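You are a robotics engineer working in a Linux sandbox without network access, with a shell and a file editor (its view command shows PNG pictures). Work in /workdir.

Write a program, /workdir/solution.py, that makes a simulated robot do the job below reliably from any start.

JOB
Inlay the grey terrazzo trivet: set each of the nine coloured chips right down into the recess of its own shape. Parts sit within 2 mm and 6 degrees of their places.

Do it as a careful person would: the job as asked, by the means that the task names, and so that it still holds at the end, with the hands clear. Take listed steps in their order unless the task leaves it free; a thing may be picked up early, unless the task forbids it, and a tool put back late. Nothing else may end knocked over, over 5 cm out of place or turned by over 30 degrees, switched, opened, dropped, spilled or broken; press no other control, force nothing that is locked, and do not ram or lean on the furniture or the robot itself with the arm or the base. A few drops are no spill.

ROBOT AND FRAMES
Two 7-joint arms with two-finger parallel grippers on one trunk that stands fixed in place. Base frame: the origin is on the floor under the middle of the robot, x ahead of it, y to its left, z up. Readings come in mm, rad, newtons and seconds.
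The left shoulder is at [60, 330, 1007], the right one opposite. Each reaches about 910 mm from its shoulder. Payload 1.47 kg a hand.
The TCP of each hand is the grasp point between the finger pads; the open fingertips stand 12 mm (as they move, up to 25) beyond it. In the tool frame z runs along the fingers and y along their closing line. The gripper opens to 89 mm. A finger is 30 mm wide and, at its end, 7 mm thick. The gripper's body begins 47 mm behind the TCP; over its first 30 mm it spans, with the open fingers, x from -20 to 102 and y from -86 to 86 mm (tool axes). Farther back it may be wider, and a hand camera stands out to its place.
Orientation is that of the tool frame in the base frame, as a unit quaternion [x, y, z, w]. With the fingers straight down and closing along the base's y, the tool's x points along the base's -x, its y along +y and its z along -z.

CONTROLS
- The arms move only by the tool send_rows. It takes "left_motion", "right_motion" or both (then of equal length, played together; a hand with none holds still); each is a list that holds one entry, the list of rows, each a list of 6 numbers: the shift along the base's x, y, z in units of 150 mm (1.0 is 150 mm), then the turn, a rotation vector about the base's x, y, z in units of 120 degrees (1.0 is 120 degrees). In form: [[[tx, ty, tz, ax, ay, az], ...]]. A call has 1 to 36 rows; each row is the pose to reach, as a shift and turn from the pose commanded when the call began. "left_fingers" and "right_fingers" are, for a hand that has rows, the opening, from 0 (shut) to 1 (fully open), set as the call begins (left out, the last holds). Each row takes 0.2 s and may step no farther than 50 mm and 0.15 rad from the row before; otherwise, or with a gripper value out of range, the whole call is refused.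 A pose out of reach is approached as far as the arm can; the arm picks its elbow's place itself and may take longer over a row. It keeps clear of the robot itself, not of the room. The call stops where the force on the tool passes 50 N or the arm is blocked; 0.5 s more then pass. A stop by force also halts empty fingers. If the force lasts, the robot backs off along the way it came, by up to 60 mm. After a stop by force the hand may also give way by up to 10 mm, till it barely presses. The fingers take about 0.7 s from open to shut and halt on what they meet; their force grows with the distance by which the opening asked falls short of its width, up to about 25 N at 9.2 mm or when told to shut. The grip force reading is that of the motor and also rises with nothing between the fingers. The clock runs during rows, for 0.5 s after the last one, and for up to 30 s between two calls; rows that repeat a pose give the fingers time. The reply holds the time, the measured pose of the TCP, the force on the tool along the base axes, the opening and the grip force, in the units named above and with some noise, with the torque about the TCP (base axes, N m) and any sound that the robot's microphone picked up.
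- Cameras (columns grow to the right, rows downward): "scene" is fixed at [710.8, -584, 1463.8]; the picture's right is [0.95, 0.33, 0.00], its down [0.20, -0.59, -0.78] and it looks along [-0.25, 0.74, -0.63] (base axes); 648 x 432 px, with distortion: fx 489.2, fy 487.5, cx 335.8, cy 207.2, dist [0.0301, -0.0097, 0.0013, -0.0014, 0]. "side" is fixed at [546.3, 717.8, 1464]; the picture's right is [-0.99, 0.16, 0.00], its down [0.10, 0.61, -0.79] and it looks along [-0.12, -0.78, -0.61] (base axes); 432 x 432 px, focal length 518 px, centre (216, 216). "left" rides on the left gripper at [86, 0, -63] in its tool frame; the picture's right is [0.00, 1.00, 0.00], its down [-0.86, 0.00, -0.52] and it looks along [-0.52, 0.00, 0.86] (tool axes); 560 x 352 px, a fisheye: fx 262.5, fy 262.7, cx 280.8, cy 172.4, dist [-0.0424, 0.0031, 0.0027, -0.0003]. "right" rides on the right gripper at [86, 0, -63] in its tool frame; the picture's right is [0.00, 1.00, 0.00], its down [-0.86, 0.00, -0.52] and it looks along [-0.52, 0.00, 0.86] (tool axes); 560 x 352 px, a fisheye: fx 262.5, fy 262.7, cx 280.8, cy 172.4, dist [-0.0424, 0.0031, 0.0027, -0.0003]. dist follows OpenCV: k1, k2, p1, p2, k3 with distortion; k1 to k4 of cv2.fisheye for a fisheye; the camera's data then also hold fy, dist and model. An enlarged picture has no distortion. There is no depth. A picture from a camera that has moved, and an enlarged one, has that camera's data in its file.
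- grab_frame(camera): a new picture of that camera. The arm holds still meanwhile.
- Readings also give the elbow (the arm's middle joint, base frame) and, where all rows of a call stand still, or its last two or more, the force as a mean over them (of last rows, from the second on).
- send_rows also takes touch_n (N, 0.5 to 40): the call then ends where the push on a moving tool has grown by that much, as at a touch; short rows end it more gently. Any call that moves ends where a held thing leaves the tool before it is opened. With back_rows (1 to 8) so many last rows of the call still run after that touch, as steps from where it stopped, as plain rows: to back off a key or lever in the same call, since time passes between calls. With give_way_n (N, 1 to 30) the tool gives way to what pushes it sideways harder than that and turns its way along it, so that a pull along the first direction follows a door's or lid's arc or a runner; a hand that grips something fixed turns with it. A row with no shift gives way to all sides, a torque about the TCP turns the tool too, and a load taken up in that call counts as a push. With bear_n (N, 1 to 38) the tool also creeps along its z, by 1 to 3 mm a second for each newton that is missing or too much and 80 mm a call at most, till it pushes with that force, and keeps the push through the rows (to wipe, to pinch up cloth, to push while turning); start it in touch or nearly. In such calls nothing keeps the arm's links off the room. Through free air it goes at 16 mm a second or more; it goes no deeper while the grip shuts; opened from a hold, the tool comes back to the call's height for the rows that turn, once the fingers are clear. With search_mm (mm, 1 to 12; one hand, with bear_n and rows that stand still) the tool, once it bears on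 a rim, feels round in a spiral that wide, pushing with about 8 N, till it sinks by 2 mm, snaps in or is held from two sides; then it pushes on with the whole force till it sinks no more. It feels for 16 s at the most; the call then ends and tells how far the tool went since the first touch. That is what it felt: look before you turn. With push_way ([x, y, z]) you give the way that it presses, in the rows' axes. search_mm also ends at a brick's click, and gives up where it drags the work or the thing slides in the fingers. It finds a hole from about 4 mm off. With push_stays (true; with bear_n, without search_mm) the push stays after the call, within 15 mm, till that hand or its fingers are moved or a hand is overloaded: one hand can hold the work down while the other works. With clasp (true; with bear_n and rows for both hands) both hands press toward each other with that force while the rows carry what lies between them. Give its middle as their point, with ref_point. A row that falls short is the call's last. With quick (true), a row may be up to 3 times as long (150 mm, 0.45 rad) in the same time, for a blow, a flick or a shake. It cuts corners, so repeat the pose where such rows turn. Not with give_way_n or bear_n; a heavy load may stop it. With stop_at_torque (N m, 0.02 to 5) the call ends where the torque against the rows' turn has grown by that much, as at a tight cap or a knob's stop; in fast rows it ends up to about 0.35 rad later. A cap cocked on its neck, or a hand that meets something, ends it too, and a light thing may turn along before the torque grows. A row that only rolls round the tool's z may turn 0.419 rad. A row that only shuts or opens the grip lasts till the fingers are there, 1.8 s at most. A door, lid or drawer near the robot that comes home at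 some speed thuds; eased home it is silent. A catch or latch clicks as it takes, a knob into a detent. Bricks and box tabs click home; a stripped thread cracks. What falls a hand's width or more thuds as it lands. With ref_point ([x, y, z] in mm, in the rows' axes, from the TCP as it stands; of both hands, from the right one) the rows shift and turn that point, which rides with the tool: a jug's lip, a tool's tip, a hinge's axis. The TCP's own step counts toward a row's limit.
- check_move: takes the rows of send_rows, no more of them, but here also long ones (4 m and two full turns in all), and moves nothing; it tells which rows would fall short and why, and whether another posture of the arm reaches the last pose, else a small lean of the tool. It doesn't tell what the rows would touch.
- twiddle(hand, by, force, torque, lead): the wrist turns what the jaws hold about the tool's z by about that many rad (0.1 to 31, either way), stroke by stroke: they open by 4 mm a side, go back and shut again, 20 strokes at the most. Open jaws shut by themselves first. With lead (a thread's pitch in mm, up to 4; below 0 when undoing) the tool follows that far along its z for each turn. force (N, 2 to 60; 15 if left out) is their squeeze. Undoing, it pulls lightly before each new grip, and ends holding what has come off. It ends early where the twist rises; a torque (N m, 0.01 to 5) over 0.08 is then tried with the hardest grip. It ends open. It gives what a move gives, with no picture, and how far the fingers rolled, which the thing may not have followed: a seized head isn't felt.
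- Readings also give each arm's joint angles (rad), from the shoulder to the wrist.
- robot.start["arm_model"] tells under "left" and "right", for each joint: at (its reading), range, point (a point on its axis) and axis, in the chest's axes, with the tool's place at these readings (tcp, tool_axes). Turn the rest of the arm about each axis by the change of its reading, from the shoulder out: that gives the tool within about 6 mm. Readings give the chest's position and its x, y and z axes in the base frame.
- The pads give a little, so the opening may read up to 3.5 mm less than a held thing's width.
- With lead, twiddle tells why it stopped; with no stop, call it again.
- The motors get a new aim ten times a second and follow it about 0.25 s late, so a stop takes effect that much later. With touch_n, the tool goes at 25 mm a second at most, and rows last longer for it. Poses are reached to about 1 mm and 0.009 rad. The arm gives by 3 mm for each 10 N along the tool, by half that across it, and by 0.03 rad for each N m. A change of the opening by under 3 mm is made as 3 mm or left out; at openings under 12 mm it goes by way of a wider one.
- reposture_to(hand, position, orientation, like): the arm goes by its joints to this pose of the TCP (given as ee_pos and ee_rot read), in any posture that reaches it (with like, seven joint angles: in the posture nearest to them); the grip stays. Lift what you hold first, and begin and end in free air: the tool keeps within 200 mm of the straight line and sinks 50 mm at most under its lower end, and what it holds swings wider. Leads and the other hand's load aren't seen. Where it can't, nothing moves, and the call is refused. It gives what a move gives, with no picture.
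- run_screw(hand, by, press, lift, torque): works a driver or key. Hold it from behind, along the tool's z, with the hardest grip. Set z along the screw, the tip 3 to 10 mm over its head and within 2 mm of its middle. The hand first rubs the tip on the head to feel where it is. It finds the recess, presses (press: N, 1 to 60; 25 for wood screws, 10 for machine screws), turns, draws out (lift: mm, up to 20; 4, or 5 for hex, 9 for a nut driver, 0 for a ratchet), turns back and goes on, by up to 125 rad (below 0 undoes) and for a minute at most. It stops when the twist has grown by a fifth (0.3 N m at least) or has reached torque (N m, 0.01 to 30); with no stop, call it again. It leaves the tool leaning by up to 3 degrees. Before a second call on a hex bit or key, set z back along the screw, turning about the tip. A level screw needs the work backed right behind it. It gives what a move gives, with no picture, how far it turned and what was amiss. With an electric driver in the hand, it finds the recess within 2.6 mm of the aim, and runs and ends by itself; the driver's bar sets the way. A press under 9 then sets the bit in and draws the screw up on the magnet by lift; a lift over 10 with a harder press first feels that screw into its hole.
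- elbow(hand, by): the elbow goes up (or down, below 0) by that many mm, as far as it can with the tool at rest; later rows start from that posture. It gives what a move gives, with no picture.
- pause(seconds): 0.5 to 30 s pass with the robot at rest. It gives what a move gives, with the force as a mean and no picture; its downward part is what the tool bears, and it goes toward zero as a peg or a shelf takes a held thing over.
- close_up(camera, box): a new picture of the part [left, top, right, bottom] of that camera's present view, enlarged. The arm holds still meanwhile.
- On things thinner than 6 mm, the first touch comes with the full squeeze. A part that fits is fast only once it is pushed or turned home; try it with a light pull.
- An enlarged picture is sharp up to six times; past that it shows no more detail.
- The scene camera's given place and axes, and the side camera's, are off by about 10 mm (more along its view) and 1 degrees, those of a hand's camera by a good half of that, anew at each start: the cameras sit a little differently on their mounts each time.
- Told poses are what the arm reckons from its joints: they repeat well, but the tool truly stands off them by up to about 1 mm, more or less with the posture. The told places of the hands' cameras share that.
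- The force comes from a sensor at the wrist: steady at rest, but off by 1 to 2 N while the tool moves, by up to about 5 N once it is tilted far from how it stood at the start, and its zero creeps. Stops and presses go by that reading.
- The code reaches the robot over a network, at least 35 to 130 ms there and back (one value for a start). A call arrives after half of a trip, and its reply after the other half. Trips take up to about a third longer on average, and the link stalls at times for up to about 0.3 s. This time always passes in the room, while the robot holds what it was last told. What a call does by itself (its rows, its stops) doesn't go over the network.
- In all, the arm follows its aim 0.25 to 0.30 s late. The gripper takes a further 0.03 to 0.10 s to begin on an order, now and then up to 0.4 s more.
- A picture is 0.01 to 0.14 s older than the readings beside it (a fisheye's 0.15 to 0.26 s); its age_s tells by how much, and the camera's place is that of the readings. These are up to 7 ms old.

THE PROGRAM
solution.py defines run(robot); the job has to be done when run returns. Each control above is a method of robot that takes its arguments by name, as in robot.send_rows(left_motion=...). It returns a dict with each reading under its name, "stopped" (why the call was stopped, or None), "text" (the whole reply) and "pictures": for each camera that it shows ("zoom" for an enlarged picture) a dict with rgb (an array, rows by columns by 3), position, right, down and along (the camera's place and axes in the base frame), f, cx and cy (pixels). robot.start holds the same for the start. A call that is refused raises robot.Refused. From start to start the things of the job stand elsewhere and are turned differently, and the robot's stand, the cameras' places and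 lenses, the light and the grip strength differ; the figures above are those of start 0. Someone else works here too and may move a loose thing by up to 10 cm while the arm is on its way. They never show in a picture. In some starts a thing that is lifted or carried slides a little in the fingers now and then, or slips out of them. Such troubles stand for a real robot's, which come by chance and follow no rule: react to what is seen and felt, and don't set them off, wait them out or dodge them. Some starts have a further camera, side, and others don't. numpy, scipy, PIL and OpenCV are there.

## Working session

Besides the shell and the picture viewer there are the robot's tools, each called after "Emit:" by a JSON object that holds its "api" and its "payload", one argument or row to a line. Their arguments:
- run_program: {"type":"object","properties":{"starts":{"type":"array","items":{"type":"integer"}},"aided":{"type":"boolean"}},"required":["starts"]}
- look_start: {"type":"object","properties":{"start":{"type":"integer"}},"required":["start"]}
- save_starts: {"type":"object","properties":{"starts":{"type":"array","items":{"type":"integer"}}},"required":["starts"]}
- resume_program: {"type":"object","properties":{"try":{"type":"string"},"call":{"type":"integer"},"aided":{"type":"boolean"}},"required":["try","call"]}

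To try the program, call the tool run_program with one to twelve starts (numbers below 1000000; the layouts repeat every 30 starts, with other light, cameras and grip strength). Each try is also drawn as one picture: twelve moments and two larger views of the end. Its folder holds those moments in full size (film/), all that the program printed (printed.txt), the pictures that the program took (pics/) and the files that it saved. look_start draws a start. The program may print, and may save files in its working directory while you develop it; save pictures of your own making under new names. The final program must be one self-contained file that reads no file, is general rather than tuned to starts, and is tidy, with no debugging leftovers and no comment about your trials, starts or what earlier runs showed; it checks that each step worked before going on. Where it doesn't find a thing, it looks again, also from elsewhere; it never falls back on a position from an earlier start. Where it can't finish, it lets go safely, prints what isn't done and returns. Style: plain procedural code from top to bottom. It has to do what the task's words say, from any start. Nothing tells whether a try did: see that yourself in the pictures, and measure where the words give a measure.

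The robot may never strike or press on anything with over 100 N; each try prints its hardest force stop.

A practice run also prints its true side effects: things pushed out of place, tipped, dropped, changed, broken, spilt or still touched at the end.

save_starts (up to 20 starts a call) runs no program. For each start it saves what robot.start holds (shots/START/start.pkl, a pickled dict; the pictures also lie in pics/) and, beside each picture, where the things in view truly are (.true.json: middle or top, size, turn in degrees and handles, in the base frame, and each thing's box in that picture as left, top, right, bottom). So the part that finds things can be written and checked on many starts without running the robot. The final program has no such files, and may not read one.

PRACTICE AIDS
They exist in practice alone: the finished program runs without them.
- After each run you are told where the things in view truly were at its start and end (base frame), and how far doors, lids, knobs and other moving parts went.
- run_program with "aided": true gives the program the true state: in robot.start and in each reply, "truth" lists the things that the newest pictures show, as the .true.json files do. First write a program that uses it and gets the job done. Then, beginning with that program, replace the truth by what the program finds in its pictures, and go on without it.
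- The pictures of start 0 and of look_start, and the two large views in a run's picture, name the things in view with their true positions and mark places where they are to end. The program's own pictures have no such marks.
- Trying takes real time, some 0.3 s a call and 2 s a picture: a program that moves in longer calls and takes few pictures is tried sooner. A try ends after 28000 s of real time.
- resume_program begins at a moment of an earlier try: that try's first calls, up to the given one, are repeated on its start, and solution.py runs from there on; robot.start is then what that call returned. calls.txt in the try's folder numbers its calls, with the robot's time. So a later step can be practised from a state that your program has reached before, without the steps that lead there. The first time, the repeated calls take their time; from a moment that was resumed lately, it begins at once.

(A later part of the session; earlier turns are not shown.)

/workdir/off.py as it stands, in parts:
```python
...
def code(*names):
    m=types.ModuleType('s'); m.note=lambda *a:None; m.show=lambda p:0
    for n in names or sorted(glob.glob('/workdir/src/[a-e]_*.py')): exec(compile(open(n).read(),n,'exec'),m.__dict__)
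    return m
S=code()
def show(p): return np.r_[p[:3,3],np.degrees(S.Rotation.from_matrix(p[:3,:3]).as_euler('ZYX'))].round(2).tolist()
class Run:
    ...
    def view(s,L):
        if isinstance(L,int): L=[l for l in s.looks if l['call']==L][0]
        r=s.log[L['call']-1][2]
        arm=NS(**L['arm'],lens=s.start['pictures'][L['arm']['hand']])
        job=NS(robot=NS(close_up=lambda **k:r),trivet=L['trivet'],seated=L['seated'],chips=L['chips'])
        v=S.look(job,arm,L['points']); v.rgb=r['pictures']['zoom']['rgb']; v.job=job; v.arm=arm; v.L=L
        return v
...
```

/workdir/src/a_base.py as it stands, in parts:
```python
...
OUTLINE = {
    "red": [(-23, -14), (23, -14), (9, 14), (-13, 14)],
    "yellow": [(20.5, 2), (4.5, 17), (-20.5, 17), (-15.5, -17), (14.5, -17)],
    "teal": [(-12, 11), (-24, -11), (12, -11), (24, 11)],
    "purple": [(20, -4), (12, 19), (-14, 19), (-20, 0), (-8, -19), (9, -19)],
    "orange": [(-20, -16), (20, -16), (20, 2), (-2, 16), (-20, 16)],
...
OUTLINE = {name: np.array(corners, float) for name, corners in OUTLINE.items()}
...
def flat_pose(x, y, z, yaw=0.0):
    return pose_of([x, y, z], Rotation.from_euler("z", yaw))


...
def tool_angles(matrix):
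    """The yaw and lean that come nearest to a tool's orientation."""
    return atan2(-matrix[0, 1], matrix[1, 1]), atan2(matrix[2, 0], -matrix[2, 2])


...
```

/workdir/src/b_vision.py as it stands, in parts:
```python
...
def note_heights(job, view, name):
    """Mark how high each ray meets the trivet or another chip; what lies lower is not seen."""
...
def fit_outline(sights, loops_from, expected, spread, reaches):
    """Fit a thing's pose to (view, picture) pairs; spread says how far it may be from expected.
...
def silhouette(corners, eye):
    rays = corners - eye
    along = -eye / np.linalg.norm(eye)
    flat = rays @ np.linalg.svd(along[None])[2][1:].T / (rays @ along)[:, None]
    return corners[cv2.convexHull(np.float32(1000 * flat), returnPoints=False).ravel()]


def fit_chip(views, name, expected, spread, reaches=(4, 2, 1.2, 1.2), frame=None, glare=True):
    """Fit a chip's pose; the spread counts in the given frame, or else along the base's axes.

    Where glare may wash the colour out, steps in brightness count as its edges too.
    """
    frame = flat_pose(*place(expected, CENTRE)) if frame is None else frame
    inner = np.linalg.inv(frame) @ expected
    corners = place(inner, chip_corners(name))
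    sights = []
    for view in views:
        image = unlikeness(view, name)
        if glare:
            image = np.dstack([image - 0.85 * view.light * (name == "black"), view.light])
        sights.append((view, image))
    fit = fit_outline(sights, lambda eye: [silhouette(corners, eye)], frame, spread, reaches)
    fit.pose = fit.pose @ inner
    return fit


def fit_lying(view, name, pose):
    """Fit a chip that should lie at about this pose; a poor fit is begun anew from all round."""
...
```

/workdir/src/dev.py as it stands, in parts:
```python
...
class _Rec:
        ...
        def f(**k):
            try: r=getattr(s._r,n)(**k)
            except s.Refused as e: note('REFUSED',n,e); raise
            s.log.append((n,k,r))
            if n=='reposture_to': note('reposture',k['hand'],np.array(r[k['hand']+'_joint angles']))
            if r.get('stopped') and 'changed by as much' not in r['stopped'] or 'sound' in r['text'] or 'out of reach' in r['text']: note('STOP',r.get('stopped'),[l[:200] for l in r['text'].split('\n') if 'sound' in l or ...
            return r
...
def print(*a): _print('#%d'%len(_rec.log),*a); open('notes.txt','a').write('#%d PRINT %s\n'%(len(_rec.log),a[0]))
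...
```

View /workdir/v/a.png

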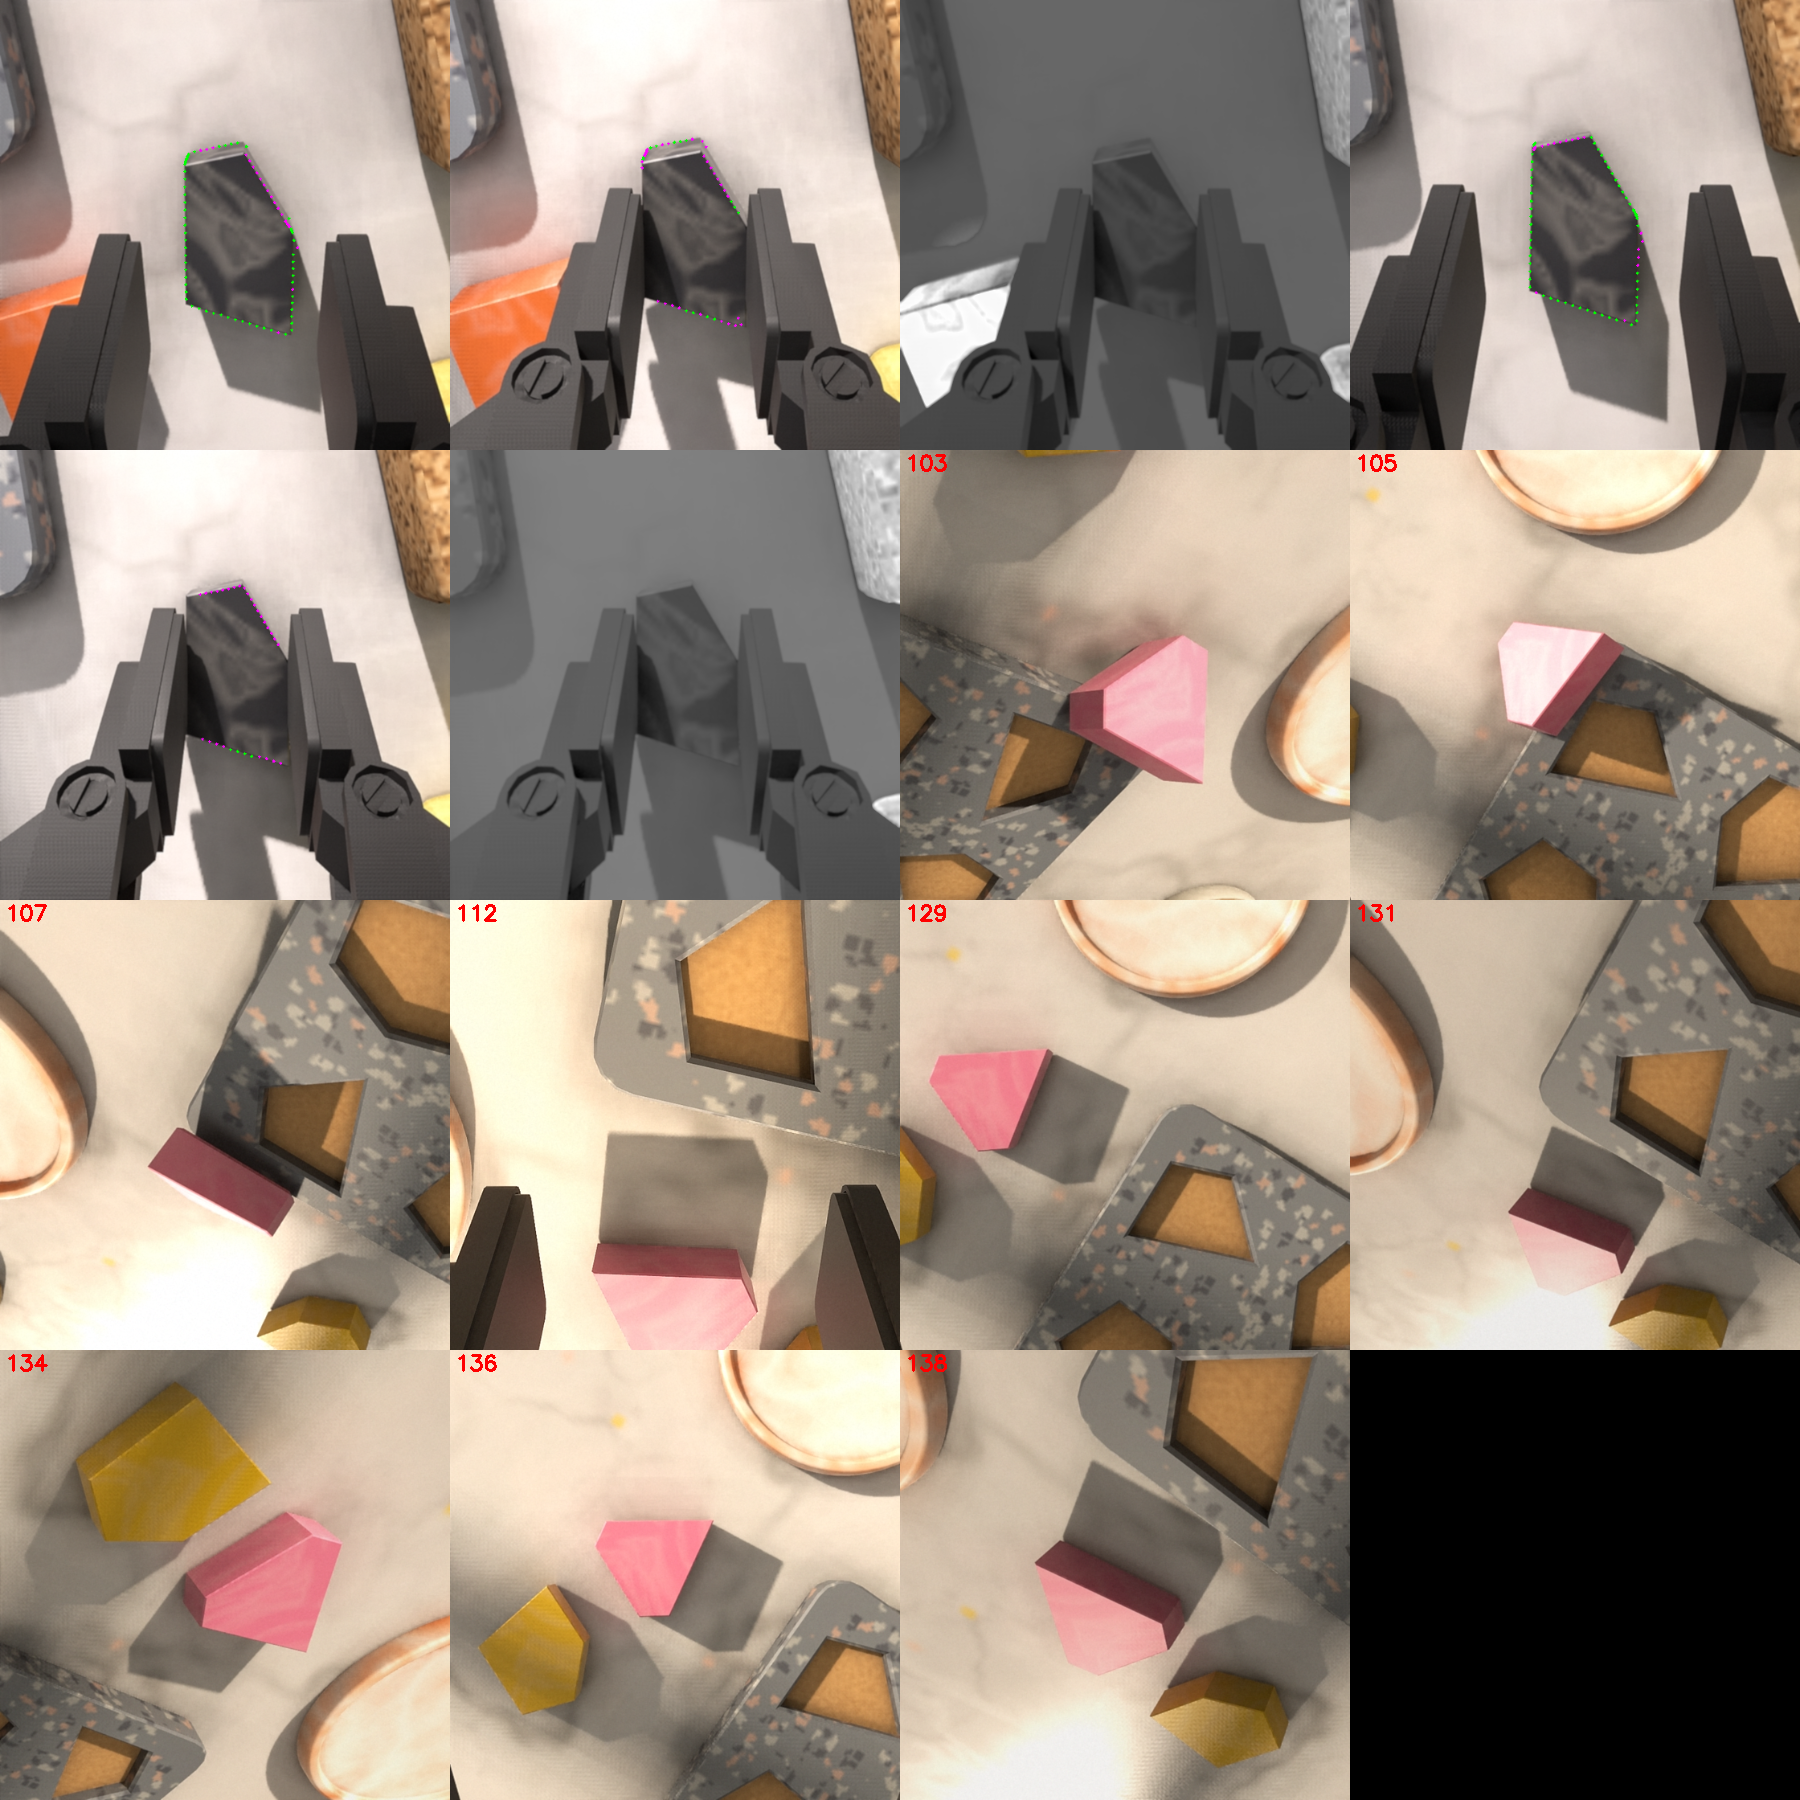

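```bash
cd /workdir && cp -r src src_v5 && python3 - <<'EOF'
a=open('src/b_vision.py').read()
a=a.replace('''    Where glare may wash the colour out, steps in brightness count as its edges too.
''','''    Where glare may wash the colour out, steps in brightness count as its edges too, and
    its top face may be all that shows in one view.
''')
a=a.replace('''    fit = fit_outline(sights, lambda eye: [silhouette(corners, eye)], frame, spread, reaches)
''','''    fit = fit_outline(sights, lambda eye: [silhouette(corners, eye)], frame, spread, reaches)
    if glare and len(views) == 1 and fit.agreement < 0.7:
        top = fit_outline(sights, lambda _: [corners[:len(OUTLINE[name])]], frame, spread, reaches)
        fit = top if top.agreement > fit.agreement + 0.15 else fit
''')
open('src/b_vision.py','w').write(a)
EOF
cat > t23.py <<'EOF'
from off import *
import sys
O=code(*sorted(glob.glob('/workdir/src_v5/[a-e]_*.py')))
res={}
for d in sorted(sum((glob.glob(g) for g in sys.argv[1:]),[])):
    R=Run(d)
    for L in R.looks:
        by=L['by'][1] if L['by'][0]=='look_at_chip' else L['by'][0]
        if by not in('hover','pick','set_in'): continue
        name=L['step'].name; pose=L['chips'][name]; v=R.view(L); S.note_heights(v.job,v,name)
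        if by=='pick':
            grip=L['step'].grip; held=np.linalg.inv(grip.tool); tips=v.tool@held@grip.tips; jaws=S.flat_pose(*tips[:3,3],S.tool_angles(tips)[0]); p=v.tool@held
            pose=S.flat_pose(*p[:2,3],pose[2,3],S.tool_angles(tips)[0]-S.tool_angles(pose@grip.tips)[0])@S.flat_pose(*-pose[:3,3])@pose
            a,b=[M.fit_chip([v],name,pose,[3,.12,.05,.001,.001,.005],(3,2,1.2,1.2),jaws) for M in (O,S)]
        else: a,b=O.fit_lying(v,name,pose),S.fit_lying(v,name,pose)
        o=lambda f:np.array(show(np.linalg.inv(pose)@f.pose))[[0,1,3]]
        res.setdefault(by+(name=='black')*' black',[]).append([a.agreement,b.agreement])
        if a.agreement!=b.agreement and b.agreement>.35 or 0.3<b.agreement<0.65: print(d[5:],L['call'],by,name,round(a.agreement,2),a.length,o(a),'->',round(b.agreement,2),b.length,o(b),flush=True)
for k,r in res.items(): print(k,len(r),np.mean(r,0).round(2))
EOF
export OMP_NUM_THREADS=1 OPENBLAS_NUM_THREADS=1; time (python3 t23.py 'runs/021*' 'runs/014*' 'runs/015*'> /tmp/a0 2>&1 & python3 t23.py 'runs/020*' 'runs/018*' >/tmp/a1 2>&1; wait); cat /tmp/a0 /tmp/a1
```

```text
014_start33 172 set_in black 0.74 86.0 [1.48 0.39 0.27] -> 0.78 100.0 [1.18 0.15 0.41]
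014_start33 174 pick green 0.52 84.0 [ 0.05 -1.21  0.52] -> 0.52 84.0 [ 0.05 -1.21  0.52]
014_start36 92 set_in black 0.72 84.0 [ 0.25  0.72 -0.04] -> 0.92 118.0 [0.15 0.8  0.78]
014_start36 152 pick yellow 0.57 96.0 [-1.54 -1.01 -0.25] -> 0.57 96.0 [-1.54 -1.01 -0.25]
014_start36 185 pick red 0.58 94.0 [ 0.94  0.86 -0.28] -> 0.58 94.0 [ 0.94  0.86 -0.28]
014_start42 233 pick black 0.21 34.0 [-0.42  1.04  0.78] -> 0.41 52.0 [-1.26  0.08 -0.04]
014_start42 237 pick black 0.68 50.0 [-0.27  0.31  0.68] -> 1.0 50.0 [-0.09  0.06  0.38]
014_start42 263 pick orange 0.6 106.0 [ 1.31 -0.94 -0.31] -> 0.6 106.0 [ 1.31 -0.94 -0.31]
014_start43 64 pick yellow 0.64 106.0 [ 0.19 -0.96  0.1 ] -> 0.64 106.0 [ 0.19 -0.96  0.1 ]
014_start43 139 pick orange 0.55 96.0 [-0.37  0.93  0.47] -> 0.55 96.0 [-0.37  0.93  0.47]
014_start43 249 set_in black 0.81 94.0 [ 0.83 -0.5  -0.  ] -> 0.89 114.0 [ 0.93 -0.4   0.72]
014_start43 261 pick red 0.37 62.0 [-1.45 -0.84  0.06] -> 0.37 62.0 [-1.45 -0.84  0.06]
014_start44 186 pick red 0.01 2.0 [-0.32 -0.06 -0.15] -> 0.32 42.0 [ 0.13 -0.03 -0.08]
014_start45 131 pick black 0.64 104.0 [0.8  0.81 0.41] -> 0.64 104.0 [0.8  0.81 0.41]
014_start45 182 pick red 0.37 62.0 [ 2.16  0.45 -0.48] -> 0.37 62.0 [ 2.16  0.45 -0.48]
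014_start46 139 set_in black 0.68 78.0 [ 0.52 -0.43 -0.15] -> 0.81 104.0 [0.42 0.09 0.47]
014_start47 85 pick black 0.6 98.0 [-0.73 -0.81 -0.34] -> 0.89 114.0 [-0.1  -0.91 -0.22]
014_start47 166 pick teal 0.34 54.0 [ 1.43 -0.01  0.07] -> 0.34 54.0 [ 1.43 -0.01  0.07]
014_start47 182 pick yellow 0.38 64.0 [-1.46 -0.67  0.6 ] -> 0.38 64.0 [-1.46 -0.67  0.6 ]
014_start47 208 pick red 0.48 80.0 [-0.44 -1.3   0.26] -> 0.48 80.0 [-0.44 -1.3   0.26]
014_start48 57 pick blue 0.48 82.0 [ 0.62 -0.85 -0.68] -> 0.48 82.0 [ 0.62 -0.85 -0.68]
014_start48 193 set_in purple 0.79 90.0 [-0.24 -0.18 -0.19] -> 0.98 130.0 [ 0.04 -0.15 -0.05]
014_start49 127 pick teal 0.32 52.0 [-0.59 -1.16 -0.  ] -> 0.32 52.0 [-0.59 -1.16 -0.  ]
014_start49 209 pick yellow 0.0 0.0 [-1.1  0.   0. ] -> 1.0 66.0 [ 0.23 -0.04  0.03]
015_start60 174 pick pink 0.46 78.0 [ 1.41  0.89 -0.33] -> 0.46 78.0 [ 1.41  0.89 -0.33]
015_start61 89 pick blue 0.63 108.0 [ 0.01 -1.    0.  ] -> 0.63 108.0 [ 0.01 -1.    0.  ]
015_start62 183 pick pink 0.4 68.0 [-1.08 -0.91  0.44] -> 0.4 68.0 [-1.08 -0.91  0.44]
015_start63 261 pick teal 0.54 44.0 [-0.09 -0.    0.01] -> 0.54 44.0 [-0.09 -0.    0.01]
015_start63 343 pick teal 0.42 36.0 [-0.13  0.    0.01] -> 0.42 36.0 [-0.13  0.    0.01]
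015_start63 375 pick teal 0.46 38.0 [-0.06  0.    0.01] -> 0.46 38.0 [-0.06  0.    0.01]
015_start63 401 pick teal 0.33 30.0 [-0.14  0.    0.  ] -> 0.33 30.0 [-0.14  0.    0.  ]
015_start63 428 pick teal 0.34 28.0 [-0.15  0.    0.  ] -> 0.34 28.0 [-0.15  0.    0.  ]
015_start63 535 pick teal 0.38 30.0 [-0.08  0.    0.01] -> 0.38 30.0 [-0.08  0.    0.01]
015_start63 617 pick teal 0.35 28.0 [-0.08 -0.    0.01] -> 0.35 28.0 [-0.08 -0.    0.01]
015_start63 670 pick teal 0.34 28.0 [-0.14  0.    0.  ] -> 0.34 28.0 [-0.14  0.    0.  ]
015_start63 724 pick teal 0.33 28.0 [-0.11  0.    0.01] -> 0.33 28.0 [-0.11  0.    0.01]
015_start63 752 pick teal 0.42 34.0 [-0.05  0.    0.01] -> 0.42 34.0 [-0.05  0.    0.01]
015_start63 780 pick teal 0.35 30.0 [-0.09  0.    0.  ] -> 0.35 30.0 [-0.09  0.    0.  ]
015_start63 807 pick teal 0.46 38.0 [-0.08  0.    0.01] -> 0.46 38.0 [-0.08  0.    0.01]
015_start63 834 pick teal 0.36 30.0 [-0.1  0.   0. ] -> 0.36 30.0 [-0.1  0.   0. ]
015_start63 861 pick teal 0.5 40.0 [-0.09  0.    0.01] -> 0.5 40.0 [-0.09  0.    0.01]
015_start63 942 pick teal 0.62 48.0 [-0.13  0.    0.01] -> 0.62 48.0 [-0.13  0.    0.01]
015_start63 1049 pick teal 0.31 26.0 [-0.11  0.    0.  ] -> 0.31 26.0 [-0.11  0.    0.  ]
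015_start63 1076 pick teal 0.54 44.0 [-0.1  -0.    0.01] -> 0.54 44.0 [-0.1  -0.    0.01]
015_start63 1102 pick teal 0.32 26.0 [-0.17  0.    0.  ] -> 0.32 26.0 [-0.17  0.    0.  ]
015_start63 1132 pick teal 0.5 40.0 [-0.08  0.    0.01] -> 0.5 40.0 [-0.08  0.    0.01]
015_start63 1160 pick teal 0.31 26.0 [-0.14  0.    0.  ] -> 0.31 26.0 [-0.14  0.    0.  ]
015_start63 1218 pick teal 0.44 34.0 [-0.1  -0.    0.01] -> 0.44 34.0 [-0.1  -0.    0.01]
015_start63 1271 pick teal 0.32 26.0 [-0.15  0.    0.  ] -> 0.32 26.0 [-0.15  0.    0.  ]
015_start63 1299 pick teal 0.37 30.0 [-0.07 -0.    0.01] -> 0.37 30.0 [-0.07 -0.    0.01]
015_start63 1326 pick teal 0.33 28.0 [-0.09  0.    0.  ] -> 0.33 28.0 [-0.09  0.    0.  ]
015_start63 1381 pick teal 0.48 38.0 [-0.12 -0.    0.01] -> 0.48 38.0 [-0.12 -0.    0.01]
015_start63 1408 pick teal 0.36 32.0 [-0.05  0.    0.  ] -> 0.36 32.0 [-0.05  0.    0.  ]
015_start63 1436 pick teal 0.31 26.0 [-0.12  0.    0.  ] -> 0.31 26.0 [-0.12  0.    0.  ]
015_start63 1463 pick teal 0.44 36.0 [-0.04  0.    0.01] -> 0.44 36.0 [-0.04  0.    0.01]
015_start63 1491 pick teal 0.36 32.0 [-0.05  0.    0.  ] -> 0.36 32.0 [-0.05  0.    0.  ]
015_start63 1519 pick teal 0.35 30.0 [-0.09  0.    0.01] -> 0.35 30.0 [-0.09  0.    0.01]
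015_start63 1546 pick teal 0.45 36.0 [-0.09  0.    0.01] -> 0.45 36.0 [-0.09  0.    0.01]
015_start63 1594 pick teal 0.31 28.0 [-0.07  0.    0.01] -> 0.31 28.0 [-0.07  0.    0.01]
015_start63 1654 pick teal 0.46 38.0 [-0.1  -0.    0.01] -> 0.46 38.0 [-0.1  -0.    0.01]
015_start63 1680 pick teal 0.36 32.0 [-0.11  0.    0.01] -> 0.36 32.0 [-0.11  0.    0.01]
015_start63 1709 pick teal 0.4 34.0 [-0.18  0.    0.01] -> 0.4 34.0 [-0.18  0.    0.01]
015_start63 1792 pick teal 0.33 28.0 [-0.13  0.    0.  ] -> 0.33 28.0 [-0.13  0.    0.  ]
015_start63 1818 pick teal 0.41 34.0 [-0.07  0.    0.01] -> 0.41 34.0 [-0.07  0.    0.01]
015_start63 1897 pick teal 0.44 36.0 [-0.13 -0.    0.01] -> 0.44 36.0 [-0.13 -0.    0.01]
015_start63 1979 pick teal 0.56 44.0 [-0.13 -0.    0.01] -> 0.56 44.0 [-0.13 -0.    0.01]
015_start63 2032 pick teal 0.32 26.0 [-0.16  0.    0.01] -> 0.32 26.0 [-0.16  0.    0.01]
015_start63 2059 pick teal 0.56 46.0 [-0.12  0.    0.01] -> 0.56 46.0 [-0.12  0.    0.01]
015_start63 2086 pick teal 0.33 28.0 [-0.11  0.    0.  ] -> 0.33 28.0 [-0.11  0.    0.  ]
015_start63 2113 pick teal 0.42 34.0 [-0.07  0.    0.01] -> 0.42 34.0 [-0.07  0.    0.01]
015_start63 2140 pick teal 0.32 26.0 [-0.1   0.    0.01] -> 0.32 26.0 [-0.1   0.    0.01]
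015_start63 2168 pick teal 0.49 38.0 [-0.1   0.    0.01] -> 0.49 38.0 [-0.1   0.    0.01]
015_start65 87 set_in pink 0.63 76.0 [-0.4  -0.02  0.16] -> 0.63 76.0 [-0.4  -0.02  0.16]
015_start66 87 pick blue 0.34 60.0 [ 0.08  0.63 -0.02] -> 0.34 60.0 [ 0.08  0.63 -0.02]
015_start67 59 pick blue 0.59 102.0 [-1.28  1.02  0.5 ] -> 0.59 102.0 [-1.28  1.02  0.5 ]
015_start67 175 pick orange 0.6 104.0 [-0.83  1.12  0.49] -> 0.6 104.0 [-0.83  1.12  0.49]
015_start69 124 pick purple 0.53 88.0 [ 1.07 -0.98  0.18] -> 0.53 88.0 [ 1.07 -0.98  0.18]
015_start69 160 pick blue 0.6 100.0 [ 0.62 -0.88 -0.28] -> 0.6 100.0 [ 0.62 -0.88 -0.28]
015_start71 116 pick green 0.6 98.0 [ 0.17 -1.    0.51] -> 0.6 98.0 [ 0.17 -1.    0.51]
015_start71 186 pick black 0.07 12.0 [ 0.13 -0.24  0.11] -> 0.53 68.0 [-0.02 -1.36 -0.25]
015_start77 187 pick red 0.43 70.0 [-0.65  0.18 -0.3 ] -> 0.43 70.0 [-0.65  0.18 -0.3 ]
021_start1 122 pick black 0.56 36.0 [-0.47  0.1   0.05] -> 0.77 40.0 [ 0.84 -0.07 -0.1 ]
021_start1 316 pick yellow 0.61 40.0 [-0.13  0.88  0.11] -> 0.87 68.0 [0.05 0.04 0.11]
021_start11 112 hover pink 0.13 22.0 [-1.3   3.05  1.27] -> 0.31 42.0 [ 2.11  0.61 11.33]
021_start11 419 pick yellow 0.54 40.0 [-0.41  0.25  0.16] -> 1.0 66.0 [0.43 0.04 0.28]
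021_start11 490 hover black 0.88 144.0 [1.69 0.19 0.96] -> 0.89 114.0 [1.65 0.01 0.95]
021_start14 286 set_in black 0.81 94.0 [0.18 0.48 0.1 ] -> 0.89 114.0 [0.11 0.48 0.99]
021_start18 48 pick black 0.54 40.0 [ 0.17  0.03 -0.01] -> 0.77 40.0 [ 0.09 -0.03 -0.03]
021_start18 153 pick yellow 0.54 54.0 [-0.06  0.31 -0.34] -> 0.54 54.0 [-0.06  0.31 -0.34]
021_start19 54 pick black 0.02 2.0 [0.55 0.31 0.21] -> 0.9 52.0 [ 1.42 -0.19 -0.23]
021_start19 382 pick black 0.13 8.0 [-1.01 -0.28  0.04] -> 0.89 50.0 [-0.18 -0.06  0.01]
pick 683 [0.88 0.88]
set_in 250 [0.92 0.92]
pick black 77 [0.82 0.86]
set_in black 31 [0.81 0.83]
hover black 20 [0.89 0.89]
hover 102 [0.98 0.98]
018_start100 42 pick red 0.68 110.0 [0.52 0.91 0.22] -> 0.83 108.0 [0.57 0.69 0.01]
018_start100 183 pick purple 0.45 74.0 [1.3  0.26 0.27] -> 0.45 74.0 [1.3  0.26 0.27]
018_start102 258 pick red 0.64 64.0 [ 0.11 -0.77  0.09] -> 0.64 64.0 [ 0.11 -0.77  0.09]
018_start102 292 pick green 0.33 32.0 [-0.12 -0.09  0.17] -> 0.33 32.0 [-0.12 -0.09  0.17]
018_start103 154 pick black 0.54 40.0 [-0.15  0.09  0.21] -> 1.0 50.0 [-0.09  0.19  0.41]
018_start103 167 pick green 0.62 100.0 [-0.08  0.23  0.5 ] -> 0.62 100.0 [-0.08  0.23  0.5 ]
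018_start103 187 pick red 0.6 100.0 [-1.56 -1.11 -0.  ] -> 0.6 100.0 [-1.56 -1.11 -0.  ]
018_start104 125 pick teal 0.35 56.0 [-0.45 -0.94 -0.1 ] -> 0.35 56.0 [-0.45 -0.94 -0.1 ]
018_start105 303 pick yellow 0.33 56.0 [ 0.08 -0.62  0.04] -> 0.55 72.0 [-0.02 -0.61  0.01]
018_start106 160 pick orange 0.51 90.0 [ 0.8  -0.44  0.03] -> 0.51 90.0 [ 0.8  -0.44  0.03]
018_start107 58 pick blue 0.38 64.0 [-0.64  0.51  0.12] -> 0.38 64.0 [-0.64  0.51  0.12]
018_start107 74 pick black 0.56 90.0 [ 0.15 -0.59 -0.5 ] -> 0.91 116.0 [ 0.77 -0.95 -0.21]
018_start107 91 pick purple 0.58 98.0 [-0.18  0.97 -0.31] -> 0.58 98.0 [-0.18  0.97 -0.31]
018_start107 107 pick green 0.37 60.0 [ 0.37  1.22 -0.34] -> 0.37 60.0 [ 0.37  1.22 -0.34]
018_start108 210 pick purple 0.63 106.0 [ 0.04 -0.68  0.35] -> 0.63 106.0 [ 0.04 -0.68  0.35]
018_start109 116 pick pink 0.52 62.0 [ 0.32 -0.99 -0.18] -> 0.52 62.0 [ 0.32 -0.99 -0.18]
018_start93 139 pick orange 0.48 82.0 [ 0.17 -0.83 -0.18] -> 0.48 82.0 [ 0.17 -0.83 -0.18]
018_start96 163 pick orange 0.51 90.0 [-0.6   0.41 -0.2 ] -> 0.51 90.0 [-0.6   0.41 -0.2 ]
020_start10 815 set_in teal 0.84 106.0 [ 0.88 -0.78 -0.22] -> 0.89 110.0 [ 0.95 -0.57  0.75]
020_start16 560 set_in black 0.87 110.0 [-0.16 -0.16 -0.07] -> 0.88 112.0 [-0.29 -0.1  -0.17]
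020_start17 440 set_in pink 0.81 94.0 [-0.25 -0.72  0.34] -> 0.91 122.0 [-0.57 -0.37  0.38]
020_start17 712 hover teal 0.91 142.0 [ 0.7   0.05 -0.79] -> 0.92 114.0 [ 0.8   0.02 -0.96]
020_start18 149 pick black 0.62 46.0 [0.04 0.16 0.21] -> 0.62 46.0 [0.04 0.16 0.21]
020_start18 1810 pick black 0.58 36.0 [-0.05 -0.03  0.  ] -> 0.58 36.0 [-0.05 -0.03  0.  ]
pick 384 [0.93 0.93]
set_in 157 [0.93 0.93]
pick black 43 [0.81 0.83]
set_in black 18 [0.83 0.83]
hover 165 [0.97 0.97]
hover black 19 [0.85 0.85]
real	1m20.840s
user	2m9.934s
sys	0m3.568s
```

```bash
cd /workdir && ./final.sh; sed -i 's/^CHAOS=.*/CHAOS=0/; s/^HEM=.*/HEM=0/' src/dev.py; ./build.sh; grep -n "CHAOS=\|HEM=" solution.py; du -sh runs; df -h . | tail -1
```

```text
unused top: []
undefined: set() lines 1649
1667:CHAOS=0
1668:HEM=0
14G	runs
/dev/vda        252G   17G   65G  21% /
```

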